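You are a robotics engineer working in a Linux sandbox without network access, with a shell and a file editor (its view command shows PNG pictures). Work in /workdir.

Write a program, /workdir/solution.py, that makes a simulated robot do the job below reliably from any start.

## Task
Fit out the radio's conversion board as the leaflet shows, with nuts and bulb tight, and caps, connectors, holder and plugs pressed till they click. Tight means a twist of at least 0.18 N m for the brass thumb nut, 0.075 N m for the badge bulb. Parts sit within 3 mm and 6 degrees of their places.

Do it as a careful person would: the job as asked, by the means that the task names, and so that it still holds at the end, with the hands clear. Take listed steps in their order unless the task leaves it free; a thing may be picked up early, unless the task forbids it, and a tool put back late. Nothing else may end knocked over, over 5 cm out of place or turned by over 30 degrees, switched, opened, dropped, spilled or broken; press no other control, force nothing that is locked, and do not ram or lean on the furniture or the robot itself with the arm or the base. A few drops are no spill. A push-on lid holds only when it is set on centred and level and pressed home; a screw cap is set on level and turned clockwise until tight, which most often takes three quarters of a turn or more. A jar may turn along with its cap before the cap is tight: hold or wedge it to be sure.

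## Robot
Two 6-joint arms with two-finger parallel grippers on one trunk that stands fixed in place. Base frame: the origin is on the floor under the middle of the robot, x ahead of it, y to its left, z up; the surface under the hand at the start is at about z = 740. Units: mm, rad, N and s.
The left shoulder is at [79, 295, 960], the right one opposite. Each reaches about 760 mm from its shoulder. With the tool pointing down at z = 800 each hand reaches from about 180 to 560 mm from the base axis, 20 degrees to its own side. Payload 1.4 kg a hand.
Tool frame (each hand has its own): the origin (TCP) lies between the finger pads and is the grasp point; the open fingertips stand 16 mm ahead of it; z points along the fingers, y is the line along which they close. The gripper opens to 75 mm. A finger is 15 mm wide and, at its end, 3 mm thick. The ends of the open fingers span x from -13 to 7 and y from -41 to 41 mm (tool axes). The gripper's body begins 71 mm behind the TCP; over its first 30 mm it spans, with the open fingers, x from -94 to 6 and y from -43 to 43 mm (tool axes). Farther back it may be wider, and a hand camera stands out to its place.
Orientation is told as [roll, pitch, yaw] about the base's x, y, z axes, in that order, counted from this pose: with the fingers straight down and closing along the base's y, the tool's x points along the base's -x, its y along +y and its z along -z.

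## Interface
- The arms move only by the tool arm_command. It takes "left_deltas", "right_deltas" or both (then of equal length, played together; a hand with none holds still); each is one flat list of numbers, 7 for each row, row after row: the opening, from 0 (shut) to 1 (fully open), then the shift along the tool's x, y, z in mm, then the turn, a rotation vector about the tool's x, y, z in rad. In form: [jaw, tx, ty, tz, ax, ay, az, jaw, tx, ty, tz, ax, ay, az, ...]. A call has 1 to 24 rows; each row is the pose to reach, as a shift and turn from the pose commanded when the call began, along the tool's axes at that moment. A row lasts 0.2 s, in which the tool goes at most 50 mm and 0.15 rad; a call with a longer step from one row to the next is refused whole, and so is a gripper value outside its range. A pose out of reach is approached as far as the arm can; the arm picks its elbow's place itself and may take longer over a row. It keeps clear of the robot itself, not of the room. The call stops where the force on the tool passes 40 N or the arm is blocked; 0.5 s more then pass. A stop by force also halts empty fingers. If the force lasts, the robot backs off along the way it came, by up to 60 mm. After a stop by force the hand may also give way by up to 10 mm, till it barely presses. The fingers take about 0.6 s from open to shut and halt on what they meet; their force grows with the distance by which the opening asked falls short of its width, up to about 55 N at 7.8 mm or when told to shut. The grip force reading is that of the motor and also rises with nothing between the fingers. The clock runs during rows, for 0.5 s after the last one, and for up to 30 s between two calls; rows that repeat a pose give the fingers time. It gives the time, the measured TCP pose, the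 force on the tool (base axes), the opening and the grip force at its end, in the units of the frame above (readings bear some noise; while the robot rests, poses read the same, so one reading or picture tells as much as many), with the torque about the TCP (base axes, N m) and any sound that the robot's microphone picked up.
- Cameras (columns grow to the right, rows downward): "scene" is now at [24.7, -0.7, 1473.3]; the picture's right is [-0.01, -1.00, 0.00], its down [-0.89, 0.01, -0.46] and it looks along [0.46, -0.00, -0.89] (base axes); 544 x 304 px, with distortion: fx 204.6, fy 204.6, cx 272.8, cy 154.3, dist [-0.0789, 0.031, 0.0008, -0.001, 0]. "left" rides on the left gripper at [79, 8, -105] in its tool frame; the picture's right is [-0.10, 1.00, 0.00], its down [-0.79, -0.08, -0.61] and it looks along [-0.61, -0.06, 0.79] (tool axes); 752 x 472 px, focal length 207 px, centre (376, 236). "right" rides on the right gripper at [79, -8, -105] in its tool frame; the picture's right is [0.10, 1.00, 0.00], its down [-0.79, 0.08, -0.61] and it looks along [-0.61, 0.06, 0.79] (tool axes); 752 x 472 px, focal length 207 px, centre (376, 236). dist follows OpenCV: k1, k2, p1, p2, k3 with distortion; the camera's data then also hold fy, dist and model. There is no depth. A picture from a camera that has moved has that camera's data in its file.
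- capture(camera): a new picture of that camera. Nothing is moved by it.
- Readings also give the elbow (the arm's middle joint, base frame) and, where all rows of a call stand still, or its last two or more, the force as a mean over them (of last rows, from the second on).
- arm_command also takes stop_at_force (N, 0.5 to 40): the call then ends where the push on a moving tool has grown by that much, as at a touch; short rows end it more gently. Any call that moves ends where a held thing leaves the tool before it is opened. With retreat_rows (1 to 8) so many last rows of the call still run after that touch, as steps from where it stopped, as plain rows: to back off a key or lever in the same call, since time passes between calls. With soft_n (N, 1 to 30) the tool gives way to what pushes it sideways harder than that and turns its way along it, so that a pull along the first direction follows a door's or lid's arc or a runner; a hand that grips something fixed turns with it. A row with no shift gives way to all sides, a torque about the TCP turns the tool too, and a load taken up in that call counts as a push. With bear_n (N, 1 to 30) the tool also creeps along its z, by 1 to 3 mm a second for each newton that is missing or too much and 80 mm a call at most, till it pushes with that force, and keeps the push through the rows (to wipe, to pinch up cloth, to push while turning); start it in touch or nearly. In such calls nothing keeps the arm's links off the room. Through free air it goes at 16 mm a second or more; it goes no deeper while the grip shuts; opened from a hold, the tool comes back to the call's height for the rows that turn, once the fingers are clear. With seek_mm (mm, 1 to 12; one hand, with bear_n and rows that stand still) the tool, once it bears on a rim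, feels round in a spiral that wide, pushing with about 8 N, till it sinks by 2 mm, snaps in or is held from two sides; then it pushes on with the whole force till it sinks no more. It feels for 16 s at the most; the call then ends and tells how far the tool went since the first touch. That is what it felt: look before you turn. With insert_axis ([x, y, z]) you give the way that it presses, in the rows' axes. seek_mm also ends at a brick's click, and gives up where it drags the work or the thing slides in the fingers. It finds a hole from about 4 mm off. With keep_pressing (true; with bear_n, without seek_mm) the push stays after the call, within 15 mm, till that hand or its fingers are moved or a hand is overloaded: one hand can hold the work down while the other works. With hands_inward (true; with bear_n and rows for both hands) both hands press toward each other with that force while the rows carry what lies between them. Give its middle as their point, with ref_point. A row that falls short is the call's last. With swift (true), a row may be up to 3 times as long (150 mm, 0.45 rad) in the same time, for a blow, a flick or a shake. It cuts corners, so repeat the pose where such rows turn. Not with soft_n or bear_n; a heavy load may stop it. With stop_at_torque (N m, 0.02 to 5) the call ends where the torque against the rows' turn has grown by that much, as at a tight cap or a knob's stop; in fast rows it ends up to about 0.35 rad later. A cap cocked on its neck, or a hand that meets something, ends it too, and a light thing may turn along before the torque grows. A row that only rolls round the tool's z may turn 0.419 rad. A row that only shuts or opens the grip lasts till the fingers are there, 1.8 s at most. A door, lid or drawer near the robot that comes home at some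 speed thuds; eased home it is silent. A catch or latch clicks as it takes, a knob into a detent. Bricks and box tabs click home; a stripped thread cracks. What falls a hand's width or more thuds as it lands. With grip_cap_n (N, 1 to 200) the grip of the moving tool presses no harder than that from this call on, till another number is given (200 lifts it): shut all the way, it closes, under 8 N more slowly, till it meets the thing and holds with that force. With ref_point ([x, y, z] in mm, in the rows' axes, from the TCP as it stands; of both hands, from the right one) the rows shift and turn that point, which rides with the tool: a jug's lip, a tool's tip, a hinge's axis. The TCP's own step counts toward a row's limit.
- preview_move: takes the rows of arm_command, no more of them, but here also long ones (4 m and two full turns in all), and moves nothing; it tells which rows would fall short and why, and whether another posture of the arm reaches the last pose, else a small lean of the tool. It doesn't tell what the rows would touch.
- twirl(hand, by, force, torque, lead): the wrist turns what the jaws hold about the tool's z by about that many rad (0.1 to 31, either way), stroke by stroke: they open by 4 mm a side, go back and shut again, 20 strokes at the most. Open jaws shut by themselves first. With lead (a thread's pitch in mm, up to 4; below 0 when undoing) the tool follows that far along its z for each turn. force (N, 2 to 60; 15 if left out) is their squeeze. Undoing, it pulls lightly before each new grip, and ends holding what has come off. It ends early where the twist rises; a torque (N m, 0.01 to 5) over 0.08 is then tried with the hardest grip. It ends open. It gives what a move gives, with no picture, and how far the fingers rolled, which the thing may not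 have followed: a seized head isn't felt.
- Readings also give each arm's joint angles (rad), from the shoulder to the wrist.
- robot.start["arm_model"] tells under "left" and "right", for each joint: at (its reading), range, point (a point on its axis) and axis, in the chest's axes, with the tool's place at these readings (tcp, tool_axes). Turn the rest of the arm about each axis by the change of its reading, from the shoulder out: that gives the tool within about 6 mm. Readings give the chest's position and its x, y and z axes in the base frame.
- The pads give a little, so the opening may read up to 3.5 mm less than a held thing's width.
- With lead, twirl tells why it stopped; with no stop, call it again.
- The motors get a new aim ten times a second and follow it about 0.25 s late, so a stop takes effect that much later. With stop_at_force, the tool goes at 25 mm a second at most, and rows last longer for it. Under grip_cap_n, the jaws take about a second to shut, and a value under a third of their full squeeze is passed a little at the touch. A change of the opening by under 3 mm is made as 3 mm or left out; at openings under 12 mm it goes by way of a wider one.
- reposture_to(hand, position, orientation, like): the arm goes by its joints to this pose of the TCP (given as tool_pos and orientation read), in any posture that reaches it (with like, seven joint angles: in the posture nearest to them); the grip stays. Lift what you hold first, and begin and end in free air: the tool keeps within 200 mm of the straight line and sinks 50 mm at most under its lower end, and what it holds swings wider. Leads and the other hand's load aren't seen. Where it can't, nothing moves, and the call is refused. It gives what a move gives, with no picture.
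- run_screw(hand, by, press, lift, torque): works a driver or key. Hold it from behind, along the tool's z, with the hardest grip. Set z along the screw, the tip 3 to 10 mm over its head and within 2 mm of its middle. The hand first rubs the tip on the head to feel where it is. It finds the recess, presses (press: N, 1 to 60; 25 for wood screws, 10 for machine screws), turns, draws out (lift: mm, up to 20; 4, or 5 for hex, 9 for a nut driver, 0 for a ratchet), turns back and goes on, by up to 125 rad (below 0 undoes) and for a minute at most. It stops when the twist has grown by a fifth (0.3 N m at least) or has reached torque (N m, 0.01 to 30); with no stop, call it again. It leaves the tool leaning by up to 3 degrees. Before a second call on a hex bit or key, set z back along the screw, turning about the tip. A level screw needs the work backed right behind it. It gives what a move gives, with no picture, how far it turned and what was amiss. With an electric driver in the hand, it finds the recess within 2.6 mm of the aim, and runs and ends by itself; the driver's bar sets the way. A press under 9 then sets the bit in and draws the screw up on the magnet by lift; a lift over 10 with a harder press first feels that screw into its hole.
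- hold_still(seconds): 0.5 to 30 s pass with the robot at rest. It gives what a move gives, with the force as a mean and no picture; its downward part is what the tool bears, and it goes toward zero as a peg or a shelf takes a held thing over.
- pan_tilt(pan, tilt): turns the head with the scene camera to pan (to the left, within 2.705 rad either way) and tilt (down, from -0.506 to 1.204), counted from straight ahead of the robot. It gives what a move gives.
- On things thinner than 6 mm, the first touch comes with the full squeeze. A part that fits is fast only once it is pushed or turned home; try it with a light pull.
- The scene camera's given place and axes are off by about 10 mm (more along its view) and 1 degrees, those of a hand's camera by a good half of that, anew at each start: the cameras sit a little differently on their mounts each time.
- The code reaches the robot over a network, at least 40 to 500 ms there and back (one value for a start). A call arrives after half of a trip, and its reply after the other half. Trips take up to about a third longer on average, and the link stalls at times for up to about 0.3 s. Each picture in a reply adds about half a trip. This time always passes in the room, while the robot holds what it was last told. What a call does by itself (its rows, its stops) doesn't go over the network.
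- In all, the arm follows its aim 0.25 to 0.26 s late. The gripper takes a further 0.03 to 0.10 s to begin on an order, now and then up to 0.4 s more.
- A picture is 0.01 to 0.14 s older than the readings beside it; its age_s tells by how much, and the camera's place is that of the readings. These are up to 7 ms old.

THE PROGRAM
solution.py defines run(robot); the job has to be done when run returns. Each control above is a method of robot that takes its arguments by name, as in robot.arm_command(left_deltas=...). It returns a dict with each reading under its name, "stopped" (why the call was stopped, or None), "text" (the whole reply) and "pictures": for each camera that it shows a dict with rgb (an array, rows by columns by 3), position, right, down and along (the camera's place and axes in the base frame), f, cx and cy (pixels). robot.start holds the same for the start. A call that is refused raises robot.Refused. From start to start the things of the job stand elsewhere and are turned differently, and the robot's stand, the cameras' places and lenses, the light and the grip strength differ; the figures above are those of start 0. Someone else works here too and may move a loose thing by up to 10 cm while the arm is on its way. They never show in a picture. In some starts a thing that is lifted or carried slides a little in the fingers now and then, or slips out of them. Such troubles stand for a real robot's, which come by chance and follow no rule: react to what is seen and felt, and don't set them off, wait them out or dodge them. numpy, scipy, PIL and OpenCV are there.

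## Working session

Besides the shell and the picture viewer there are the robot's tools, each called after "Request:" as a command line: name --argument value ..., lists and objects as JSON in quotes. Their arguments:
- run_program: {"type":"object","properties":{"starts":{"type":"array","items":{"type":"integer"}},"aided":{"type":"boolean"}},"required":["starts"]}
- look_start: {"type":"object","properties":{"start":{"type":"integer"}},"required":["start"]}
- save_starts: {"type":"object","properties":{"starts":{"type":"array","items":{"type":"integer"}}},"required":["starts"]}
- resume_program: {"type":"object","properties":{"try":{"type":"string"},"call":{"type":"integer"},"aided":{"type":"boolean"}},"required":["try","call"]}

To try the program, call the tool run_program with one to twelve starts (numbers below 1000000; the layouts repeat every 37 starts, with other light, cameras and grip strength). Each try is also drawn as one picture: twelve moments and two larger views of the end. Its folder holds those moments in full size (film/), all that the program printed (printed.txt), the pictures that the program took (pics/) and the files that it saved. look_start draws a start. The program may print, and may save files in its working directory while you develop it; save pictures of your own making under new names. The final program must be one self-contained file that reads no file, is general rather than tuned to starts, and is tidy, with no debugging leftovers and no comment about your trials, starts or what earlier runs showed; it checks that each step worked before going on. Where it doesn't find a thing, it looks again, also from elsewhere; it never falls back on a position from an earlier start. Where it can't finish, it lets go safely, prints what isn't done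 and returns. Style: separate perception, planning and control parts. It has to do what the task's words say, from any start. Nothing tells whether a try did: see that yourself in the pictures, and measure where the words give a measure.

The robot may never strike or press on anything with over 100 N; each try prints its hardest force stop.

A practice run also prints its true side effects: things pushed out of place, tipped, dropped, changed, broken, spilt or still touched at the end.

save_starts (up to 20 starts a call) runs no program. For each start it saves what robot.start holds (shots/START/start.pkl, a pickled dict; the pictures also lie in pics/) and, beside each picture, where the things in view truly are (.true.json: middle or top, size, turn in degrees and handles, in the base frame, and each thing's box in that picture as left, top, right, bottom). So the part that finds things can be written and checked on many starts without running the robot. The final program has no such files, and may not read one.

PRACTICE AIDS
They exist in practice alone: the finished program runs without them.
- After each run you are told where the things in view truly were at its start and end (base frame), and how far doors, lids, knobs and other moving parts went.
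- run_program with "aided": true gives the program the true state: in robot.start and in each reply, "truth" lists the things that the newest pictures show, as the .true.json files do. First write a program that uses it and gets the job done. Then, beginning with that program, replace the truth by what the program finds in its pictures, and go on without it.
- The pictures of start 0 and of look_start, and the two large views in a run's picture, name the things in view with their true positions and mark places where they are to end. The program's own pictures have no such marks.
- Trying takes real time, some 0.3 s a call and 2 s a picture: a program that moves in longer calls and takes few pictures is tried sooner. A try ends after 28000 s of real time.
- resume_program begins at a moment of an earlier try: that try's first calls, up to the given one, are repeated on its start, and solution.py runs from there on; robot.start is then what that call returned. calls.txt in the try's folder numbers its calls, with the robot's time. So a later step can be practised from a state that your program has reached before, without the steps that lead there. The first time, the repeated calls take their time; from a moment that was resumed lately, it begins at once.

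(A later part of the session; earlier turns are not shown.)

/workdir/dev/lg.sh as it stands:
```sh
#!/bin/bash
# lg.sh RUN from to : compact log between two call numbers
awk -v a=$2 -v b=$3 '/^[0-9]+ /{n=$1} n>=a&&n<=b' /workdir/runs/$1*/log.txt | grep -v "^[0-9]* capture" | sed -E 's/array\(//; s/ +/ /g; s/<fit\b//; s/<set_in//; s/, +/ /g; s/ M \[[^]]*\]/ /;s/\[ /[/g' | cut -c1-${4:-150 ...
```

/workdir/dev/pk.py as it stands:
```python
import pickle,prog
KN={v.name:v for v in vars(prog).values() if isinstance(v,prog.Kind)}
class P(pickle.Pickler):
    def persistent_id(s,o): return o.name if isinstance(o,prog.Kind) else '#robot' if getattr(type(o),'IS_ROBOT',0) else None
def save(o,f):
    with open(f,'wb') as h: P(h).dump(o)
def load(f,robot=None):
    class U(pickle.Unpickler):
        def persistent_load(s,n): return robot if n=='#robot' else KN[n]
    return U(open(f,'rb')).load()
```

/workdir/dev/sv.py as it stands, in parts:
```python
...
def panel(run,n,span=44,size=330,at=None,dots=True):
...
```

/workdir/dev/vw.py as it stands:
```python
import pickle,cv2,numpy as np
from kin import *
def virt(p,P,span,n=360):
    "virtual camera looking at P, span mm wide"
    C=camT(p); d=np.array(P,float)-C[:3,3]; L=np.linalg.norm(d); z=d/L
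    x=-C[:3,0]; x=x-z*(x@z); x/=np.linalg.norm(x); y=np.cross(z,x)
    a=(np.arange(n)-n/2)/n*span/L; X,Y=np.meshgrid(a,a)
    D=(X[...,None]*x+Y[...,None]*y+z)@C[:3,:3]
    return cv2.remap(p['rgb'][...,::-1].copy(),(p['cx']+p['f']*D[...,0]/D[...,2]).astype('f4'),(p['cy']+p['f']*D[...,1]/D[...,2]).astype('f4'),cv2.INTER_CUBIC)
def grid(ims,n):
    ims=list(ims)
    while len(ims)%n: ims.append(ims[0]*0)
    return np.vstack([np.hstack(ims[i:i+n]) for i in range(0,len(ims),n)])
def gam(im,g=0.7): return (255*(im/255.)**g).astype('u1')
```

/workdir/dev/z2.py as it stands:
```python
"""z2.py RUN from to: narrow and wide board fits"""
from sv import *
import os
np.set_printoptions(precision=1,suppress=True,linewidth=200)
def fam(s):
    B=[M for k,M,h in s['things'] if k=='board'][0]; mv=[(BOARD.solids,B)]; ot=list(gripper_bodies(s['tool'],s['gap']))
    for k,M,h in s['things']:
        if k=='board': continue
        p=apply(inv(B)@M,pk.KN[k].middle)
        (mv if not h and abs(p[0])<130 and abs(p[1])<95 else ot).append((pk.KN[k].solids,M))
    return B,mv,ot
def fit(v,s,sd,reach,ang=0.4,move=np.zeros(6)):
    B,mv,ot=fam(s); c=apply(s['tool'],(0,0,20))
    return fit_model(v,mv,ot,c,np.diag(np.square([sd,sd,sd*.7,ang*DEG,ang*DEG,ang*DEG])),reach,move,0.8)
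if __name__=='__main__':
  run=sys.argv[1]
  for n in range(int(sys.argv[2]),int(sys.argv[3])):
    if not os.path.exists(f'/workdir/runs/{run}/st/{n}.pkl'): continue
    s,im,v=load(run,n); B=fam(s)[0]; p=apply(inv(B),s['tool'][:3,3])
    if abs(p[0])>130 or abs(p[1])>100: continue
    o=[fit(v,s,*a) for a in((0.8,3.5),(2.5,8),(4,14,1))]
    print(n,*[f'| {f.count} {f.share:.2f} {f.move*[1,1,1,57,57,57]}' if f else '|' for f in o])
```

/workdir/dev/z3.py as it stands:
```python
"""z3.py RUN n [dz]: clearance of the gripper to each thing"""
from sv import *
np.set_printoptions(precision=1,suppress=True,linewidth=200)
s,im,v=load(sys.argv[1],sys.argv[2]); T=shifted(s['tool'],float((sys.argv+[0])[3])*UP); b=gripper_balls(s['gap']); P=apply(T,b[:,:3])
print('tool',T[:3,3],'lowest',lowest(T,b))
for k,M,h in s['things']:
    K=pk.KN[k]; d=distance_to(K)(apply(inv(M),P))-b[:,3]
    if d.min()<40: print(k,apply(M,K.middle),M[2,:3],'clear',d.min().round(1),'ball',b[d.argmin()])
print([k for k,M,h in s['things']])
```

View /workdir/v/a.png

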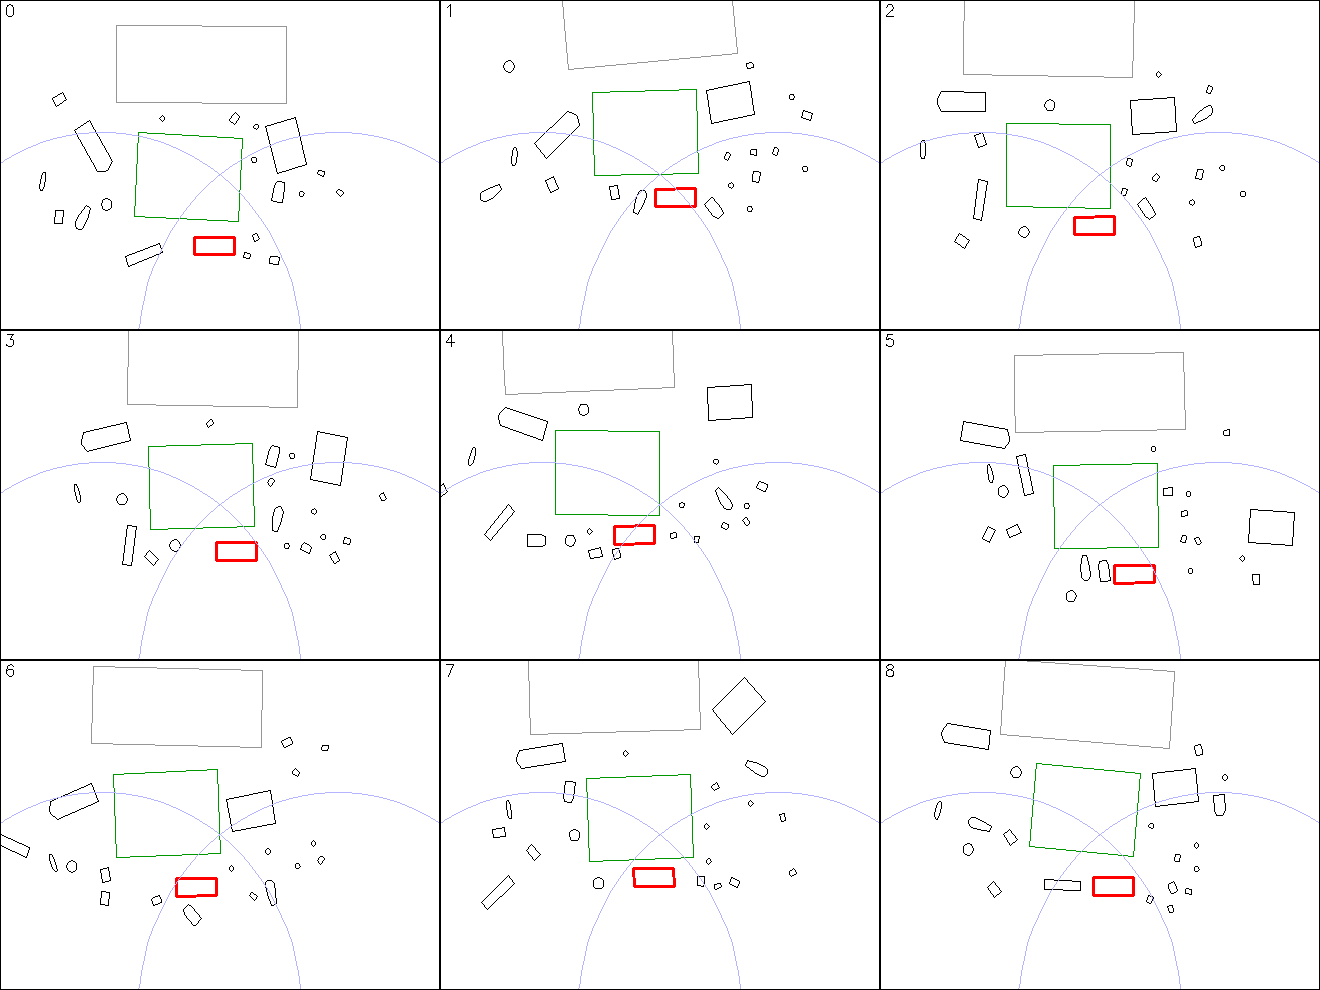

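```bash
cd /workdir && cat > dev/ms.sh <<'E'
#!/bin/bash
# ms.sh RUN from to : legs, sightings, contacts
awk -v a=$2 -v b=$3 '/^[0-9]+ /{n=$1; if($0!~/capture/) last=$0} n>=a&&n<=b { if(/LEG|TROUBLE|SLID|RESTS|POKED|STEP/) print n,$0; if(/seen/) seen=n" "$0; if(/   at /) at=$0; if(/MISSED|let_go/&&/MISSED|open</){ l=(/MISSED/)?last:prev; sub(/.*\] F/,"F",l); sub(/stops so.*/,"",l); print (/MISSED/?"MISS":"IN"),seen,"|",at,l } } /^[0-9]+ /{if($0!~/capture|open</) prev=$0}' /workdir/runs/$1*/log.txt | sed -E 's/ +/ /g; s/\[ /[/g; s/ sd \[[^]]*\]//' | cut -c1-210
E
chmod +x dev/ms.sh; dev/ms.sh 030_start1 763 833; dev/ms.sh 030_start2 476 599; dev/ms.sh 030_start4 580 678;  dev/ms.sh 030_start5 547 640
```

```text
763 RESTS [-0. -1.56 1.11 -0.32 -0.22 0.24]
763 STEP fit 11 power supply
763 LEG power supply [578. 253. 757.] left yaw -48 tilt 15 -> yaw 90 tilt 15 [530. 180. 740.] width 43 
IN | F [-2.9 -0.6 -0.1] M [-0.03 0.03 -0.03] gap 42.5 57.2 
781 LEG power supply [529. 184. 756.] left yaw -90 tilt 45 -> yaw -73 tilt 45 final lean 0.00 width 43 
MISS 796 seen [-0.4 -0.1 5.9 -0.4 0.1 0.2] slid [-0.1 -0.4 -0.7] | at [0.7 -0.9 3.9 -0.5 -0. 0.2] F [-8.1 3.7 6.4] M [0.1 -0.15 0.14] gap 42.5 57.1 
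MISS 802 seen [1.4 -0.5 9.7 -0.2 0. 0.2] slid [-0.1 -0.4 -0.8] | at [6.1 0.2 5.1 -0.2 -1.3 -0.1] F [0.3 0.5 3.5] M [-0.19 0.08 0.05] gap 42.5 57.6 
MISS 806 seen [0.5 -2. 7.2 -0.6 0. -0.2] slid [-0.1 -0.4 -0.8] | at [0.9 -0.2 4.9 -0.3 -0.3 0.1] F [-5. 2.4 4. ] M [0.07 -0.05 0.07] gap 42.5 57.0 
MISS 813 seen [2.4 1.5 11.4 -0.1 -0.3 0. ] slid [-0.2 -0.3 -0.8] | at [8.1 1.3 5.3 -0.1 -1.8 0. ] F [3.4 -0.4 3. ] M [-0.22 0.07 0.07] gap 42.5 56.8 
MISS 819 seen [0.8 -2.1 7.1 0.2 -0.4 -0. ] slid [-0.2 -0.3 -0.8] | at [0.9 -1.9 3.6 -0.6 -0.8 -0.6] F [-10.8 6. 5.6] M [-0.23 -0.26 0.09] gap 42.5 57.4 
IN 830 seen [-1.5 0.6 0.2 -0.1 -0.1 -0. ] slid [-0.2 -0.3 -0.8] | at [-2. 0.9 0.3 -0.2 -0.2 -0.1] F [4.7 -1.3 2.1] M [0.23 0.14 -0.01] gap 42.5 56.7 
833 RESTS [0.86 0.1 0.73 -0.63 0.32 -0.5 ]
833 STEP fit 12 clamp bar
476 RESTS [0.12 -0.65 0.25 -0.07 -0.36 -0.13]
476 STEP fit 11 power supply
476 LEG power supply [649. 343. 756.] left yaw -120 tilt -30 -> yaw -75 tilt -30 [398. 441. 740.] width 61.0 askew
IN | F [-2.9 -3.2 4.5] M [0.3 0.21 0.11] gap 42.6 59.2
492 LEG power supply [409. 467. 756.] left yaw 105 tilt -5 -> yaw 89 tilt -5 final lean 0.00 width 43 
MISS 507 seen [0.7 -0.1 18.9 -0.3 -0.6 0.1] slid [-0.8 0. 0.2] | at [2.6 -1.5 14.9 -0.2 -1.6 -0.1] F [-6.7 6.7 25.1] M [0.21 -0.23 0.11] gap 42.1 57.3
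MISS 515 seen [0.1 2.3 18.5 -0.1 -1.3 0.6] slid [-0.9 0. 0.2] | at [1.7 -1.5 14. 0. -1.6 0.2] F [-0.5 5.8 25.8] M [0.27 0.43 -0.09] gap 42.1 56.7
MISS 523 seen [0. 1.1 19. 0.4 -1.4 0.5] slid [-0.9 0.1 0.2] | at [1.1 -1.5 14.4 -0.2 -1.5 0.2] F [-0.5 6.4 25.5] M [0.27 0.18 -0.04] gap 42.1 56.9
MISS 531 seen [0. 1. 19. 0.3 -1.4 0.5] slid [-0.9 0.1 0.2] | at [1.1 -1.3 14.7 0. -1.5 0.3] F [-1.4 6.7 26.6] M [0.28 0.22 0. ] gap 42.1 56.9
MISS 539 seen [0.1 1.2 18.9 0.4 -1.6 0.5] slid [-0.9 0.1 0.2] | at [0.7 -1.4 14.5 -0. -1.6 0.3] F [-0.2 5.7 25.1] M [0.28 0.2 -0.01] gap 42.1 56.7
MISS 547 seen [-0.2 0.9 18.1 0.2 -0.3 0.4] slid [-0.9 0.1 0.2] | at [2. -2.2 13.4 -0.2 -0.5 0. ] F [-1.9 7.3 25.8] M [0.27 0.21 -0.03] gap 42.1 57.0
MISS 555 seen [-0.1 0.9 18. 0.2 -0.3 0.4] slid [-0.9 0.1 0.2] | at [1.1 -1.2 14. 0. -0.4 0.2] F [-1.4 8. 27.1] M [0.24 0.31 -0.07] gap 42.1 57.3
MISS 563 seen [-0.1 0.9 17.9 0.4 -0.3 0.5] slid [-0.9 0.1 0.2] | at [1. -1.4 13.8 -0.1 -0.5 0.2] F [-3.8 7.7 27. ] M [0.28 0.12 -0.02] gap 42.1 56.9
569 TROUBLE the power supply does not go in
IN 563 seen [-0.1 0.9 17.9 0.4 -0.3 0.5] slid [-0.9 0.1 0.2] | at [-0.6 2. 25.9 0.2 0.2 0.2] F [-7.1 7. 29.8] M [0.33 -0.08 0.12] gap 42.1 57.0
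579 LEG power supply [408. 465. 756.] left yaw 105 tilt -10 -> yaw 88 tilt -10 final lean 0.00 width 43 
IN 596 seen [0.5 1.2 2.4 -0.4 -0.1 -0.2] slid [-0.9 0.8 -1.6] | at [0.5 -0.5 1.2 -0.4 -0. -0.2] F [-5.8 1.2 5.2] M [0.42 -0.17 0.07] gap 42.6 59.5
599 RESTS [-0.5 0.82 1.74 -0.14 -2.72 -0.69]
599 STEP fit 12 clamp bar
580 RESTS [0.03 -0.83 1.34 -0.62 0.07 0.06]
580 STEP fit 11 power supply
580 LEG power supply [669. 346. 756.] left yaw 50 tilt 42 -> yaw -40 tilt 42 [435. 506. 740.] width 61.0 askew
IN | F [0.8 -1.1 -0.8] M [0.03 0. 0.01] gap 42.8 50.2
597 LEG power supply [445. 509. 756.] left yaw -40 tilt -5 -> yaw 89 tilt -5 final lean 0.09 width 43 
MISS 612 seen [-15.4 -9.6 24.7 3.4 1.5 0. ] slid [-0.2 -1.5 -1.7] | at [-14.3 -10.5 19.9 3.4 2. -0.1] F [-6. 10.6 29.5] M [0.57 0.89 -0.18] gap 42.8 49.6
MISS 620 seen [-15.4 -8.9 24.5 3.6 2. 0. ] slid [-0.2 -1.5 -1.7] | at [-14.1 -8.2 20. 3.5 2. 0.2] F [-4.5 10.2 28.6] M [0.51 0.89 -0.17] gap 42.8 50.5
MISS 628 seen [-15.2 -8. 24.5 3.6 1.9 0.4] slid [-0.2 -1.5 -1.7] | at [3.6 -5.5 14.5 4.1 -1.3 0.7] F [-1.8 0.7 14.8] M [0.61 0.52 0.09] gap 42.8 49.8
MISS 636 seen [7.3 -5.6 14.8 4.1 -1.1 0.2] slid [-0.3 -1.5 -1.7] | at [0.9 4.8 9.6 6.4 -0.3 0. ] F [0.6 0.1 11. ] M [0.58 -0.1 0.09] gap 42.8 50.2
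642 TROUBLE the power supply cannot be set in as it is held
IN 636 seen [7.3 -5.6 14.8 4.1 -1.1 0.2] slid [-0.3 -1.5 -1.7] | at [-2.3 -8.4 23.8 5.4 0.1 0.2] F [-2.9 -1.9 3.2] M [-0.09 -0.22 -0.02] gap 42.8 49.8
653 LEG power supply [442. 508. 756.] left yaw -40 tilt 0 -> yaw 89 tilt 0 final lean 0.17 width 43 
IN 675 seen [-1.1 0.7 3.3 9.9 0.1 0.1] slid [-0.7 0.7 0.4] | at [-0. 0.7 3.2 10.1 -0. 0.1] F [-6.2 0.9 0.4] M [0.09 0. 0.04] gap 42.8 50.1
678 RESTS [-0.7 -0.08 -0.16 -1.64 -0.34 -0.15]
678 STEP fit 12 clamp bar
678 LEG clamp bar [442. 401. 746.] left yaw -42 tilt 25 -> yaw -1 tilt 25 final lean -0.00 width 22 
547 RESTS [-0.06 0.32 0.33 0.36 0.02 0.15]
547 STEP fit 11 power supply
547 LEG power supply [641. 284. 756.] left yaw 55 tilt 42 -> yaw -35 tilt 42 [465. 354. 740.] width 61.0 askew
IN | F [-6.1 -0.5 6.7] M [0.11 0.09 0.05] gap 42.8 54.7 
565 LEG power supply [468. 368. 756.] left yaw -32 tilt 20 -> yaw -89 tilt 20 final lean 0.00 width 43 
MISS 579 seen [-1.7 0.8 8.2 0.1 0.3 -0.1] slid [-0.6 -1.5 -2.6] | at [-0.2 -0.7 4.8 -0. 0.1 0. ] F [-0.8 -0.3 9.8] M [0.47 0.25 0.01] gap 42.7 57.2 
MISS 586 seen [-2. 0.1 9. -0. 0.3 -0. ] slid [-0.6 -1.6 -2.6] | at [-0.4 0.6 5.1 0.2 -0.1 -0.1] F [0.5 -1.6 9.6] M [0.47 0.19 -0.03] gap 42.7 57.4 
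MISS 591 seen [-0.9 0.4 8.5 0.1 0. -0.3] slid [-0.6 -1.6 -2.6] | at [2.2 -0.6 4.8 0. -0.1 0.1] F [-1.7 1.8 7.7] M [-0.02 0.02 -0.02] gap 42.7 57.0 
MISS 596 seen [-1.3 -0.6 7.2 -0.3 -0.1 0. ] slid [-0.6 -1.7 -2.6] | at [-1.1 -0.7 5.2 -0. -0.3 0.2] F [6.1 -2.4 10.6] M [0.49 0.26 -0.01] gap 42.7 57.5 
MISS 600 seen [-0.2 1.3 7.7 -0.1 0. -0. ] slid [-0.5 -1.7 -2.5] | at [-0.2 1.6 4.9 0.2 0.3 -0. ] F [3.8 -1. 10.2] M [0.32 0.18 -0.06] gap 42.7 56.7 
MISS 607 seen [-3.5 1. 8.1 0. 0.5 -0.1] slid [-0.5 -1.7 -2.5] | at [-3.3 0.3 5. 0. 0. 0.1] F [5.5 -2.5 11.8] M [0.41 0.27 -0.06] gap 42.7 57.1 
MISS 615 seen [-2.1 -2. 6.5 -0.1 0.2 -0.2] slid [-0.5 -1.8 -2.5] | at [0.4 -2.1 5. -0.1 0. -0.2] F [1.4 -0.9 7.5] M [0.33 0.2 -0.05] gap 42.7 56.3 
MISS 620 seen [-0.2 1.4 10.1 0.1 0.2 -0.1] slid [-0.5 -1.8 -2.5] | at [2.9 -1. 4.6 -0.2 -0.2 -0.2] F [4.6 -1.5 9.9] M [-0.04 0.04 -0.13] gap 42.7 57.5 
625 TROUBLE the power supply does not go in
IN 620 seen [-0.2 1.4 10.1 0.1 0.2 -0.1] slid [-0.5 -1.8 -2.5] | at [-1.2 0.8 19. -0.6 -0.3 0.3] F [-7.2 1. 15.4] M [-0.43 -0.43 -0.11] gap 42.7 57.3 
```

```bash
cd /workdir/dev && cat > sw.py <<'E'
"""sw.py RUN:n:span ... : plain + overlay panels"""
from sv import *
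ps=[]
for a in sys.argv[1:]:
    r,n,span=a.split(':'); p=panel(r,n,float(span),440); ps.append(p)
cv2.imwrite('/workdir/v/a.png',grid(ps,3))
E
python sw.py 030_start2:507:150 030_start4:612:150 030_start5:579:150; python z3.py 030_start2 507;python z3.py 030_start4 612; OMP_NUM_THREADS=1 python z2.py 030_start5 570 600
```

```text
tool [556.6 174.1 800.2] lowest 784.1957134069246
board [503.  101.5 778.9] [-0. -0.  1.] clear 10.0 ball [  1.9  25.1 -11.    4.1]
cap [494.2 213.1 779.1] [0. 0. 1.] clear 38.8 ball [-20.5  25.1 -11.    4.1]
power supply [556.2 162.3 788.3] [ 0. -0.  1.] clear -0.5 ball [-14.5 -23.9   0.    2.9]
amplifier [460.7 165.  780.7] [-0. -0.  1.] clear 39.6 ball [-4.3 22.8 13.8  1.7]
['board', 'leaflet', 'cap', 'clamp bar', 'stand', 'lever connector', 'thumb nut', 'plug', 'power supply', 'lever connector', 'lamp holder', 'thumb nut', 'terminal block', 'cap', 'cap', 'spacer', 'terminal block', 'amplifier', 'spacer', 'spacer', 'cap', 'bulb', 'spacer']
tool [607.8 212.7 805.2] lowest 787.8437305601798
board [562.7 122.  779. ] [-0.  0.  1.] clear 23.6 ball [ 4.3 23.1 13.8  1.7]
power supply [608.2 200.  794.9] [-0.   0.1  1. ] clear -0.3 ball [-17.4 -24.7  -5.    3.3]
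cap [554.5 233.8 778.7] [-0. -0.  1.] clear 27.4 ball [-11.6  23.9   4.    2.5]
spacer [554.3 233.8 762.1] [0. 0. 1.] clear 34.7 ball [-4.3 23.1 13.8  1.7]
amplifier [520.7 186.  780.9] [-0. -0.  1.] clear 33.5 ball [-4.3 23.1 13.8  1.7]
['board', 'leaflet', 'power supply', 'cap', 'stand', 'lever connector', 'lamp holder', 'spacer', 'thumb nut', 'plug', 'clamp bar', 'thumb nut', 'amplifier', 'lever connector', 'cap', 'cap', 'cap', 'spacer', 'bulb', 'spacer', 'terminal block', 'spacer', 'terminal block']
575 | 547 0.52 [-1.3 -0.3  0.2  0.4 -0.3 -0.1] | 555 0.80 [-1.3  3.   0.3 -0.1 -0.3  0.3] | 554 0.80 [-1.4  3.1  0.4 -0.1 -0.4  0.3]
577 | 381 0.77 [-1.3  0.6  0.1 -0.1 -0.   0.1] | 380 0.77 [-1.3  0.6  0.1 -0.2 -0.1  0.1] | 381 0.78 [-1.3  0.6  0.1 -0.1 -0.   0.1]
579 | 385 0.71 [-0.2  1.4  0.2 -0.1 -0.   0.1] | 384 0.71 [-0.2  1.7  0.5 -0.  -0.   0.1] | 384 0.72 [-0.2  1.7  0.5  0.  -0.   0.1]
586 | 384 0.68 [-0.6  0.2  0.2 -0.1 -0.  -0. ] | 384 0.69 [-0.6  0.2  0.3 -0.  -0.  -0. ] | 384 0.69 [-0.6  0.2  0.3 -0.  -0.  -0. ]
591 | 383 0.72 [-0.7  0.1  0.1  0.  -0.1 -0. ] | 383 0.71 [-0.7  0.1  0.1  0.  -0.1 -0. ] | 383 0.71 [-0.7  0.1  0.2  0.  -0.1 -0. ]
596 | 385 0.63 [-0.2  0.   0.4  0.  -0.1  0. ] | 386 0.63 [-0.2  0.1  0.5  0.  -0.1  0. ] | 386 0.62 [-0.2  0.1  0.5  0.  -0.1  0. ]
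```

View /workdir/v/a.png

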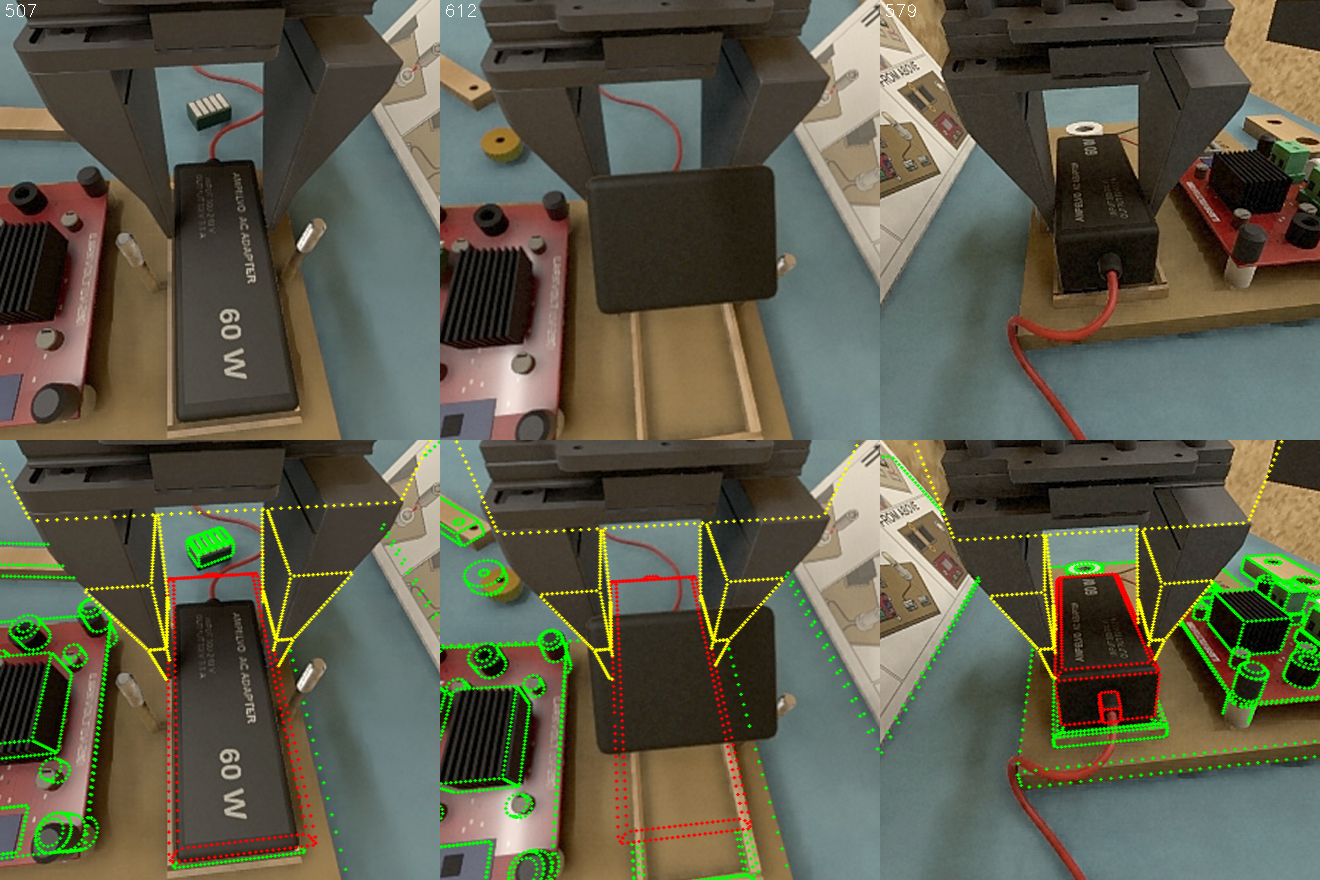

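```bash
cd /workdir; ./dev/lg.sh 030_start4 597 612 140 | sed 's/stops so far.*//' | grep -v "fit amp"; ./dev/lg.sh 030_start2 492 507 140 | sed 's/stops so far.*//'| grep -v "fit amp"; cd dev;  python sw.py 030_start4:605:150 030_start4:607:150 030_start4:609:150 030_start2:500:150 030_start2:502:150 030_start2:504:150 || ls ../runs/030_start4/st | grep "^60"
```

```text
 LEG power supply [445. 509. 756.] left yaw -40 tilt -5 -> yaw 89 tilt -5 final lean 0.09 width 43 
598 1044s l travel<pick<fetch 7 [464.3 504.4 800.9] F [-4.3 -3. 0.4]  gap 56.9 0.0
 fit board 195 0.88 0 [-0.4 -0.5 0.2 -0.1 0. -0.1]
 fit power supply 287 0.60 1 [-0. 0. 0.5 -0. 0.1 -0. ]
600 1046s l glide<pick<fetch 3 [463.5 503.6 784.4] F [2.6 1.5 -0.1]  gap 56.9 0.1
601 1048s l glide<pick<fetch 3 [463.6 503.8 768.6] F [-4.6 -1.9 1.9]  gap 56.9 0.1
 fit board 156 0.79 1 [-0.7 0.1 -0. -0.1 -0. -0.1]
 fit power supply 312 0.63 3 [-0.1 -0. 0.5 -0. -0.3 0.1]
603 1050s l close<pick<fetch 2 [464.7 502.5 766.7] F [-3.08 -1.06 0.15]  gap 42.8 49.7
604 1051s l glide<rise<pick 3 [466. 502.2 787. ] F [0.5 -0.7 -4. ]  gap 42.8 50.0
 fit power supply 249 0.70 6 [-0.7 0.6 1.9 -1. -1.8 -0.1]
606 1055s l travel<come_over 12 [523.5 354.7 875.1] F [5.7 1.6 -1.2]  gap 42.8 50.1
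607 1058s l travel<come_over 11 [605.4 204. 858.8] F [-9. 0.8 -2.6]  gap 42.8 50.1
 fit board 310 0.36 15 [3.1 -2.3 2.5 -0.1 -0.6 -0.2]
 fit board 312 0.81 15 [8.4 -2.5 2.5 -0. -0.4 -0.2]
 fit power supply 248 0.71 1 [-0.1 -0.7 1.3 0.1 0.1 0.1]
609 1061s l glide<come_over 5 [620. 206.9 817.2] F [-5.6 8.3 8.8]  gap 42.8 50.0
 at [-6.3 -5.6 27. 3.9 0.7 -0.4]
 fit board 206 0.24 6 [-0.5 -2.9 0.8 -0.1 -0.1 -0.2]
 fit board 222 0.75 15 [4. -7.1 1.8 -0. -0.5 -0.5]
 fit power supply 246 0.02 7 [-0.6 -1.9 4.1 -0. 0.1 0.3]
 fit power supply 244 0.07 22 [0.3 5.2 0.9 14.7 -0.4 0.9]
 seen [-14.8 -10.3 25.3 3.3 0.8 0.2] slid [-0.2 -1.5 -1.7] sd [0.2 0.3]
611 1064s l glide 8 [621.4 206. 815.1] F [-3.2 11.9 17.6]  gap 42.8 50.2
 at [-15.2 -7.9 23.6 3.6 1.6 0.2]
 fit board 222 0.79 6 [1.5 0.7 -0.9 0.1 -0.1 0.2]
 fit power supply 244 0.04 18 [-0.6 -2.3 5. -0.3 0.2 0.5]
 fit power supply 242 0.06 17 [0.2 5. 2.2 10.3 -0.3 0.6]
 seen [-15.4 -9.6 24.7 3.4 1.5 0. ] slid [-0.2 -1.5 -1.7] sd [0.2 0.3]
 fit power supply 241 0.13 11 [-0.6 10.1 -1. -0.1 0.1 0.4]
 LEG power supply [409. 467. 756.] left yaw 105 tilt -5 -> yaw 89 tilt -5 final lean 0.00 width 43 
493 814s l travel<pick<fetch 15 [374.7 437.6 812.3] F [-1.6 0.2 -1.9]  gap 56.5 0.0
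494 818s l travel<pick<fetch 14 [406.2 477.9 800.4] F [-1.5 -1.2 1.3]  gap 56.5 0.0
 fit power supply 247 0.77 0 [0.1 -0. 0.1 0.1 -0. -0.1]
496 820s l glide<pick<fetch 3 [407.4 478.6 783.9] F [-3.3 -1.8 3.3]  gap 56.5 0.0
497 821s l glide<pick<fetch 3 [407.2 478.6 768.3] F [0.8 0.9 1.3]  gap 56.5 0.0
 fit power supply 272 0.77 6 [1. -0.8 0.4 0.2 0.1 -0.1]
499 823s l close<pick<fetch 2 [407.9 477.6 767.7] F [-0.63 -0.27 1.58]  gap 42.6 59.5
500 824s l glide<rise<pick 3 [407.7 477.1 788.9] F [0.4 0.6 -0.2]  gap 42.3 56.2
 fit power supply 246 0.43 72 [1.2 -0.3 -4.2 1.9 2.2 -0.2]
 fit power supply 252 0.75 19 [0.3 -1.4 -18.8 1.9 0.5 -0.4]
502 828s l travel<come_over 13 [557.9 171.1 852.4] F [7.9 -0.9 -0.6]  gap 42.1 56.7
 fit board 205 0.78 4 [2.2 0.5 0.3 0. -0.3 -0. ]
 fit power supply 261 0.21 27 [0.5 -0.8 -0.5 -1. 0.8 1.5]
 fit power supply 245 0.42 25 [-0.7 -0.7 -17.1 5. -0.8 0.2]
504 830s l glide<come_over 5 [560.5 173.5 803. ] F [-7.2 1.2 -0.1]  gap 42.1 56.8
 at [-1.6 -0.5 18.4 -0.2 0.6 0. ]
 fit board 180 0.62 2 [-0.4 -0.7 -0.6 0. -0. -0.1]
 fit power supply 248 0.28 16 [0.4 1.5 -1.3 2.6 0.4 0.6]
 fit power supply 245 0.29 27 [-0.6 -0.1 -3.9 7.9 -0.6 -1.7]
 seen [-2. 0.8 19.2 -0.3 0.5 0.2] slid [-0.8 0. 0.2] sd [0.2 0.8]
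506 833s l glide 3 [559.5 170.7 801.3] F [3.8 3.3 12.8]  gap 42.1 56.6
 at [1.2 -1.4 17.3 -0.3 -0.5 -0.1]
 fit board 112 0.28 2 [-0. -0.8 0.3 -0. -0. -0.1]
 fit board 199 0.48 5 [-3.2 -2.8 0.8 -0. -0.1 -0.2]
 fit board 627 0.20 201 [-331.5 377.1 0.4 0. 0.1 -89.4]
 fit power supply 246 0.27 7 [0.3 -0.6 -1.5 1. 0.2 0.2]
 fit power supply 245 0.71 37 [-0.9 -3.2 -15.8 0.9 -0.6 -0.4]
 seen [0.7 -0.1 18.9 -0.3 -0.6 0.1] slid [-0.8 0. 0.2] sd [0.6 1. ]
602.jpg
602.pkl
605.jpg
605.pkl
608.jpg
608.pklTraceback (most recent call last):
  File "/workdir/dev/sw.py", line 5, in <module>
    r,n,span=a.split(':'); p=panel(r,n,float(span),440); ps.append(p)
                             ~~~~~^^^^^^^^^^^^^^^^^^^^^
  File "/workdir/dev/sv.py", line 10, in panel
    s,im,v=load(run,n); bodies=[(pk.KN[k].solids,M) for k,M,h in s['things']]; g=gripper_bodies(s['tool'],s['gap'])
           ~~~~^^^^^^^
  File "/workdir/dev/sv.py", line 7, in load
    d=glob.glob(f'/workdir/runs/{run}*')[0]; s=pickle.load(open(f'{d}/st/{n}.pkl','rb')); im=cv2.imread(f'{d}/st/{n}.jpg')
                                                           ~~~~^^^^^^^^^^^^^^^^^^^^^^^^
FileNotFoundError: [Errno 2] No such file or directory: '/workdir/runs/030_start4/st/607.pkl'
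```

```bash
cd /workdir; dev/ms.sh 030_start1 941 1030; dev/ms.sh 030_start1 1231 1381;  dev/ms.sh 030_start1 101 160;
```

```text
941 RESTS [0. 0. -0. 0. -0. -0.]
941 STEP fit 16 lever connector
941 LEG lever connector [443. 114. 747.] right yaw 11 tilt 25 -> yaw 107 tilt 25 final lean -0.00 width 20 
MISS 970 seen [2.9 -1.9 4.7 -0.1 -0.2 -0.4] slid [-0.2 0.7 -0.1] | at [0.9 -0.7 5.6 -0.1 -0.4 -0.3] F [-6.5 -2.1 4.4] M [-0.01 -0.01 -0.02] gap 19.0 56.9 
MISS 984 seen [1.5 -2.5 4.6 -0. -0.1 0. ] slid [-0.2 0.7 0. ] | at [0.2 -1.1 5.5 -0.1 -0.2 -0. ] F [-6.7 -1.3 3.7] M [-0.07 0.02 -0.02] gap 19.0 56.7 
MISS 1000 seen [0.9 -2.4 4.6 -0.1 -0. 0. ] slid [-0.2 0.7 -0. ] | at [-0.6 -1.5 5.5 -0.1 -0. 0. ] F [7.6 -0.3 6.4] M [0.12 -0.05 0.03] gap 19.0 57.0 
MISS 1017 seen [3. -1. 4.5 0. -0.4 -0.4] slid [-0.2 0.7 -0. ] | at [1.7 -0.2 5.3 -0. -0.4 -0.5] F [-9.5 -2.5 2.3] M [0.09 0.01 0.02] gap 19.0 56.8 
1231 TROUBLE the lever connector does not go in
IN | at [-0.2 2.7 17.6 0. -0.2 -0. ] F [1.4 1.3 0.6] M [-0.06 0. -0.01] gap 19.0 57.0 
1241 LEG lever connector [444. 115. 747.] right yaw 12 tilt 30 -> yaw 108 tilt 30 final lean -0.00 width 20 
IN 1255 seen [-3. 2.8 11.3 0.5 0.3 0.4] slid [0.2 0.6 0.3] | at [-0.1 -0.9 0.8 -0.1 0.1 -0. ] F [7. 1.1 4.6] M [-0.12 -0.01 0.05] gap 19.0 56.9 
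1266 RESTS [0.11 0.01 0.39 0.04 -0.13 0.89]
1266 STEP fit 17 lever connector
1266 LEG lever connector [461. 271. 747.] left yaw -65 tilt 40 -> yaw -60 tilt 40 [410. -210. 740.] width 30 
IN 1255 seen [-3. 2.8 11.3 0.5 0.3 0.4] slid [0.2 0.6 0.3] | at [-0.1 -0.9 0.8 -0.1 0.1 -0. ] F [-4.6 7.4 1.4] M [0.01 0.06 -0.06] gap 29.2 57.2 
1284 LEG lever connector [412. -214. 747.] right yaw 30 tilt -0 -> yaw 108 tilt 0 final lean -0.00 width 20 
MISS 1311 seen [1.7 -1.8 4.2 -0. 0. 0.1] slid [0. -1.2 -0.7] | at [0.2 -0.2 5.1 0.1 -0.1 0.1] F [-8.5 -2.9 2.6] M [0.01 -0.04 0.02] gap 19.0 57.1 
MISS 1327 seen [1.2 -3.4 4.3 -0.3 0.2 -0.2] slid [0. -1.2 -0.7] | at [-0.1 -1.9 5.6 -0.3 0.1 -0.3] F [-8.7 -2.5 1.3] M [-0.06 -0.05 -0.01] gap 19.0 57.2 
MISS 1343 seen [-0.7 -4.2 4.1 -0.8 0.1 0.1] slid [-0. -1.2 -0.7] | at [-1.3 -2.9 4.8 -0.8 -0.1 0.1] F [-9.6 -2.9 -0.1] M [-0.03 -0.07 -0.02] gap 19.0 56.7 
MISS 1356 seen [2.3 -2.9 4.2 0. 0.3 0. ] slid [-0. -1.2 -0.8] | at [0.8 -1.3 5.5 0.1 0.2 -0.1] F [0.3 0.6 5.5] M [0.08 -0.01 -0.03] gap 19.0 57.0 
MISS 1370 seen [0.1 -2.1 4. -0.4 0.1 0.1] slid [-0. -1.2 -0.8] | at [-1.1 -0.5 4.7 -0.4 -0.1 0. ] F [-3.4 -0.6 1.7] M [-0.06 -0.05 0.02] gap 19.0 57.6 
IN 1373 seen [1.8 0.1 8.2 -0.1 -0. 0.2] slid [-0. -1.2 -0.8] | at [1.1 1.4 0. 0.1 0.2 0.1] F [5.4 2.4 4.9] M [0.06 -0.03 0. ] gap 19.0 56.6 
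1381 RESTS [-0.53 0.14 0.46 0.07 1.17 -0.32]
1381 STEP fit 18 lamp holder
1381 LEG lamp holder [406. -138. 753.] right yaw 41 tilt 5 -> yaw -90 tilt 5 [445. -227. 753.] width 26 
101 RESTS [0.02 0.03 0.53 0. -0.16 -0. ]
101 STEP fit 3 spacer
101 LEG spacer [496. -363. 747.] right yaw -120 tilt -20 -> yaw -89 tilt -20 final lean -0.00 width 12 
111 SLID
MISS 117 seen [-0.9 -0.5 28.4 -0.3 -0.6 -0. ] slid [-1.8 -3.5 -9.8] | at [-2.6 -1.9 25.6 -0.9 1.6 -0. ] F [0.5 -3. 8.1] M [-0.15 0.01 -0.03] gap 10.5 34.2
MISS 124 seen [1.3 1.4 15.9 -1.2 2.3 -0. ] slid [-1.7 -3.6 -10.1] | at [-0.2 -0.7 12.5 -1.5 2.1 0. ] F [-7.8 -13.5 18.3] M [-0.29 -0.15 -0.06] gap 10.5 33.4
MISS 127 seen [1.7 1.5 23.2 0.3 -1.4 -0. ] slid [-1.6 -3.8 -10.4] | at [-3.2 -2. 25.9 -0.7 1.9 -0. ] F [-3. -2. 4.8] M [-0.09 0.05 -0.06] gap 10.5 33.2
133 SLID
MISS 133 seen [-4.4 1.2 28.8 -0. 3.8 0. ] slid [-3.3 -0.6 -7.8] | at [-1.7 0.5 22.4 -0.4 0.6 0. ] F [-2.1 -1.9 5.8] M [-0.09 0.04 -0.08] gap 10.5 33.5
MISS 138 seen [-2.6 -0.6 28.4 -0.2 0.2 0. ] slid [-3.2 -0.8 -7.8] | at [-2.6 0.2 22.3 -0.5 0.3 -0. ] F [-2.6 -3. 5.6] M [-0.12 0.01 -0.01] gap 10.5 32.5
MISS 146 seen [-0.5 -1.8 28.4 -0.4 0.4 -0. ] slid [-3. -0.9 -7.6] | at [-0.9 -1.8 22.5 -0.1 0.6 -0. ] F [2.1 -2.2 6.7] M [-0.09 -0.05 -0.01] gap 10.5 33.4
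IN 155 seen [1. 1.2 -0.6 0.4 -0.1 -0. ] slid [-3. -0.8 -7.3] | at [2.2 2.3 -0.7 0.2 -0.3 -0. ] F [-4. -1.4 1.6] M [-0.01 0.06 -0.02] gap 10.5 33.0
158 RESTS [0.35 1.13 1.33 -0.01 -0.06 -0. ]
158 STEP fit 4 amplifier
158 LEG amplifier [647. -176. 751.] right yaw 10 tilt 45 -> yaw 1 tilt 45 final lean -0.00 width 38 
```

```bash
cd /workdir; for a in "0 355 364" "1 388 397" "5 243 252"; do set -- $a; echo; grep LEG runs/030_start$1/log.txt >/dev/null; dev/ms.sh 030_start$1 $(($2-25)) $2 | grep LEG | tail -1; awk -v a=$2 -v b=$3 '/^[0-9]+ /{n=$1} n>=a&&n<=b' runs/030_start$1/log.txt | grep -v "capture\|fit board\|fit amp" | sed -E 's/ +/ /g; s/stops so.*//' | cut -c1-330 | tail -9; done
```

```text
331 LEG cap [441. -301. 746.] right yaw 48 tilt -30 -> yaw 27 tilt 60 final lean -0.00 width 12 
 at [-1.5 0.5 -4.4 0.2 0.2 -0. ]
361 574s r press<set_in<fit 4 [378. 89.9 785.1] F [ 1.04 0.53 15.74] M [ 0.04 -0.16 0.03] gap 10.9 54.3
 at [-3.5 -1.5 -7.4 -0.3 0.9 0. ]
362 576s r press<set_in<fit 4 [377.3 89.4 783.8] F [ 3.65 3.73 17.32] M [-0.05 -0.17 0.04] gap 10.9 55.4
 at [-4.5 -1.5 -8.7 -0.4 1.3 -0. ]
363 578s r press<set_in<fit 4 [375.9 89. 782.7] F [ 8.4 7.06 17.28] M [ 0. -0.21 0.04] gap 10.9 55.3
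 at [-6.2 -0.4 -9.9 -0.1 1.6 0. ]
364 579s r press<set_in<fit 4 [383.5 94.9 794. ] F [ 9.53 9.06 16.54] M [ 0.04 -0.06 -0.04] gap 10.9 55.3 
 TROUBLE move stopped: stopped in row 4 (right hand): the arm was blocked (hand on something outside); the commanded pose is now the measured one

368 LEG cap [482. -330. 746.] right yaw -110 tilt -40 -> yaw 46 tilt 50 final lean -0.00 width 12 
 at [-1.9 0.2 -4.3 -0. 0.4 0. ]
394 555s r press<set_in<fit 4 [482.4 27. 764.5] F [-0.06 0.31 17.4 ] M [-0.01 -0.09 -0.06] gap 10.5 56.8
 at [-5.2 1.1 -8.3 0. 1. 0. ]
395 556s r press<set_in<fit 4 [482.2 26.3 762.9] F [ 1.27 0.98 19.65] M [ 0.11 -0.23 -0.03] gap 10.5 57.1
 at [ -5.9 0.6 -10.1 0.1 1.5 0. ]
396 558s r press<set_in<fit 4 [480.1 24.9 757.4] F [ 2.19 1.72 20.33] M [ 0.2 -0.37 -0.05] gap 10.5 56.7
 at [ -8.6 -0.2 -16. 0. 2.2 -0. ]
397 559s r press<set_in<fit 4 [488.5 31.3 771. ] F [ 4.39 4.37 22.17] M [ 0.09 -0.17 -0.03] gap 10.5 57.2 
 TROUBLE move stopped: stopped in row 4 (right hand): the arm was blocked; the commanded pose is now the measured one

220 LEG cap [463. -212. 746.] right yaw -83 tilt -40 -> yaw 61 tilt 50 final lean -0.00 width 12 
 at [-4.4 -0. -6.8 -0.6 1.2 0. ]
249 381s r press<set_in<fit 4 [450.8 72.3 773.6] F [ 4.02 1.14 21.64] M [-0.34 0.21 0.55] gap 10.6 56.7
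 at [-5.3 0.4 -8.2 -1.2 1. 0. ]
250 383s r press<set_in<fit 4 [449.6 70.2 768.4] F [ 4.91 3.37 20.75] M [-0.26 0.16 0.49] gap 10.6 57.2
 at [ -7.8 1. -13.8 -1. 2. 0. ]
251 384s r press<set_in<fit 4 [449. 68.7 766.2] F [ 5.81 4.33 25.05] M [-0.37 0.27 0.53] gap 10.6 56.9
 at [ -9.4 0.9 -16.1 -1.1 2.4 0. ]
252 386s r press<set_in<fit 4 [456.9 77.6 780.9] F [ 4.99 5.01 29.05] M [-0.15 0.06 0.17] gap 10.6 57.0 
 TROUBLE move stopped: stopped in row 4 (right hand): the arm was blocked (hand on something outside); the commanded pose is now the measured one
```

```bash
cd /workdir; ./dev/lg.sh 030_start1 949 986 120 | sed 's/stops so far.*//' | grep -v "press\|fit amp" | cut -c1-110 | awk '/ at /{a=$0; next} {if(a) print a; a=""; print}'; cd dev; OMP_NUM_THREADS=1 python z2.py 030_start1 949 990; python sw.py 030_start1:956:70 030_start1:970:70 030_start1:1255:70
```

```text
949 1420s r settle<pick<fetch 4 [434.1 105.9 763.3] F [-0.2 0.5 0.6]  gap 34.3 0.1 
950 1421s r settle<pick<fetch 4 [433.7 104.6 762.5] F [-3.1 -2.9 0. ]  gap 34.3 0.0 
951 1422s r close<pick<fetch 2 [433.5 104.8 762.5] F [-0.87 -0.47 0.51]  gap 19.0 56.3 
952 1424s r glide<rise<pick 3 [432.5 104.7 782.7] F [0.3 -0.6 -1.7]  gap 19.0 56.7 
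 fit lever connector 200 0.88 1 [2.5 0.7 -1.8 0. -0.6 0.5]
954 1428s r travel<come_over 19 [529.7 -141.4 849.7] F [-2.8 -0.7 1.5]  gap 19.0 56.7 
 fit board 881 0.27 3 [0.3 -0.5 1.5 0.1 -0.1 0. ]
 fit board 877 0.78 14 [-1.9 4.5 3.1 0.3 -0.6 0.6]
 fit lever connector 198 0.82 2 [-1.7 3.9 -2.7 -0.5 -0.1 0.2]
956 1430s r glide<come_over 5 [539.7 -131.3 797.2] F [-1.9 -0.8 0.9]  gap 19.0 56.6 
 at [0.1 -2.6 17.9 -0.2 -0.2 -0.3]
 fit board 910 0.49 8 [1.7 0.1 0. -0.3 0. -0.3]
 fit lever connector 200 0.92 1 [-1.4 3.3 -2.3 -0.3 -0. 0.2]
 seen [1.3 -3.2 17.3 -0.3 -0.1 -0.1] slid [-0.2 0.7 -0. ] sd [0.2 0.7]
958 1432s r glide 3 [538.6 -134.2 787.4] F [2.4 0.6 0.6]  gap 19.0 57.0 
 at [0.1 0.1 8.2 -0.2 -0.2 0.2]
 fit board 920 0.49 10 [1.8 0.4 0.1 -0.2 0. -0.2]
 fit lever connector 200 0.81 0 [-1.3 3. -2.1 -0. -0.1 -0.1]
 seen [1.4 -0.1 7.6 -0.2 -0.2 0.3] slid [-0.2 0.7 -0. ] sd [0.2 0.6]
960 1434s r settle 4 [538.7 -134.1 787.5] F [-8.9 -1.5 0.6]  gap 19.0 57.3 
 at [0.5 0.8 8.1 -0.1 -0.2 0.2]
961 1435s r glide 3 [539.6 -132.9 784.5] F [-7.2 -1.9 2.8]  gap 19.0 56.8 
 at [0.9 -0.7 5.6 -0.1 -0.4 -0.3]
 fit board 918 0.74 5 [1. -0.9 0.7 0.2 -0.1 0.2]
 fit lever connector 188 0.86 0 [-1. 2.4 -1.7 0.1 -0. -0.2]
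 seen [2.9 -1.9 4.7 -0.1 -0.2 -0.4] slid [-0.2 0.7 -0.1] sd [0.2 0.6]
 MISSED [-0.92 0.25] next [0.5 -0.5]
971 1448s r glide 3 [541.1 -134.4 791.2] F [-5.7 -0.9 -0.7]  gap 19.0 57.0 
 at [0.1 -1.6 12.3 -0.3 -0.2 -0. ]
972 1449s r glide 2 [540.4 -133.2 788. ] F [-7.8 -1.6 0.9]  gap 19.0 57.1 
 at [0.2 -1.3 9.1 -0.1 -0.2 -0. ]
 fit board 985 0.77 8 [0.7 -1.8 1.2 0.1 -0.1 -0.1]
 fit lever connector 200 0.88 0 [-1. 2.4 -1.7 -0.3 -0. 0.1]
 seen [2.5 -3. 7.6 -0.1 -0.1 -0. ] slid [-0.2 0.7 0. ] sd [0.2 0.6]
974 1451s r settle 4 [539.8 -136.3 786. ] F [2.6 1.4 1.2]  gap 19.0 56.6 
 at [-0.5 0.4 6.6 0.1 -0.1 0.1]
975 1452s r settle 4 [538.9 -134.1 786.5] F [5.2 1.6 -0.2]  gap 19.0 56.9 
 at [-0.3 0.5 7.1 0.1 -0.1 0. ]
976 1454s r glide 3 [540. -133.3 784.4] F [-0.1 -0.6 4.8]  gap 19.0 57.7 
 at [0.2 -1.1 5.5 -0.1 -0.2 -0. ]
 fit board 919 0.74 1 [0.8 -0.3 0.9 0.1 -0.1 -0. ]
 fit lever connector 187 0.86 1 [-1.2 2.8 -1.9 -0. -0.3 0.1]
 seen [1.5 -2.5 4.6 -0. -0.1 0. ] slid [-0.2 0.7 0. ] sd [0.2 0.6]
 MISSED [-0.38 -0.4 ] next [1. 0.]
985 1465s r glide 3 [541.2 -134.7 789.7] F [-3.3 -0.2 -1.1]  gap 19.0 57.5 
 at [0.7 -1.5 10.4 -0.1 -0.2 0.1]
986 1466s r glide 2 [540.5 -133.4 787.8] F [-1.7 -0.8 -0.7]  gap 19.0 57.1 
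955 | 878 0.31 [ 0.8 -0.4  0.8  0.2  0.3 -0.1] | 875 0.77 [-1.9  3.8  2.3  0.3 -0.6  0.6] | 875 0.79 [-2.   3.8  2.3  0.3 -0.6  0.6]
957 | 911 0.49 [ 1.5  0.2  0.3 -0.3  0.  -0.3] | 915 0.79 [ 1.9 -1.8  0.4  0.  -0.  -0.2] | 915 0.79 [ 1.9 -1.8  0.4  0.  -0.  -0.2]
959 | 920 0.50 [ 1.6  0.5  0.4 -0.2  0.  -0.3] | 924 0.73 [ 1.9 -1.7  0.4  0.3 -0.  -0.1] | 924 0.73 [ 1.9 -1.7  0.4  0.3 -0.  -0.1]
970 | 919 0.74 [ 1.1 -1.   0.5  0.2 -0.1  0.2] | 920 0.73 [ 1.1 -1.   0.5  0.2 -0.1  0.2] | 919 0.74 [ 1.1 -1.   0.5  0.2 -0.1  0.2]
973 | 985 0.75 [ 0.6 -1.7  1.   0.1 -0.1 -0.1] | 985 0.76 [ 0.6 -1.8  1.   0.1 -0.1 -0.1] | 985 0.75 [ 0.6 -1.8  1.   0.1 -0.1 -0.1]
984 | 920 0.73 [ 0.8 -0.3  0.7  0.1 -0.1  0. ] | 919 0.74 [ 0.8 -0.3  0.8  0.1 -0.1  0. ] | 919 0.73 [ 0.8 -0.3  0.8  0.1 -0.1  0. ]
987 | 976 0.77 [ 0.1  0.1  1.1  0.1 -0.1  0.1] | 977 0.76 [ 0.1  0.1  1.2  0.1 -0.1  0.1] | 977 0.76 [ 0.1  0.1  1.2  0.1 -0.1  0.1]Traceback (most recent call last):
  File "/workdir/dev/sw.py", line 5, in <module>
    r,n,span=a.split(':'); p=panel(r,n,float(span),440); ps.append(p)
                             ~~~~~^^^^^^^^^^^^^^^^^^^^^
  File "/workdir/dev/sv.py", line 10, in panel
    s,im,v=load(run,n); bodies=[(pk.KN[k].solids,M) for k,M,h in s['things']]; g=gripper_bodies(s['tool'],s['gap'])
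           ~~~~^^^^^^^
  File "/workdir/dev/sv.py", line 7, in load
    d=glob.glob(f'/workdir/runs/{run}*')[0]; s=pickle.load(open(f'{d}/st/{n}.pkl','rb')); im=cv2.imread(f'{d}/st/{n}.jpg')
                                                           ~~~~^^^^^^^^^^^^^^^^^^^^^^^^
FileNotFoundError: [Errno 2] No such file or directory: '/workdir/runs/030_start1/st/956.pkl'
```

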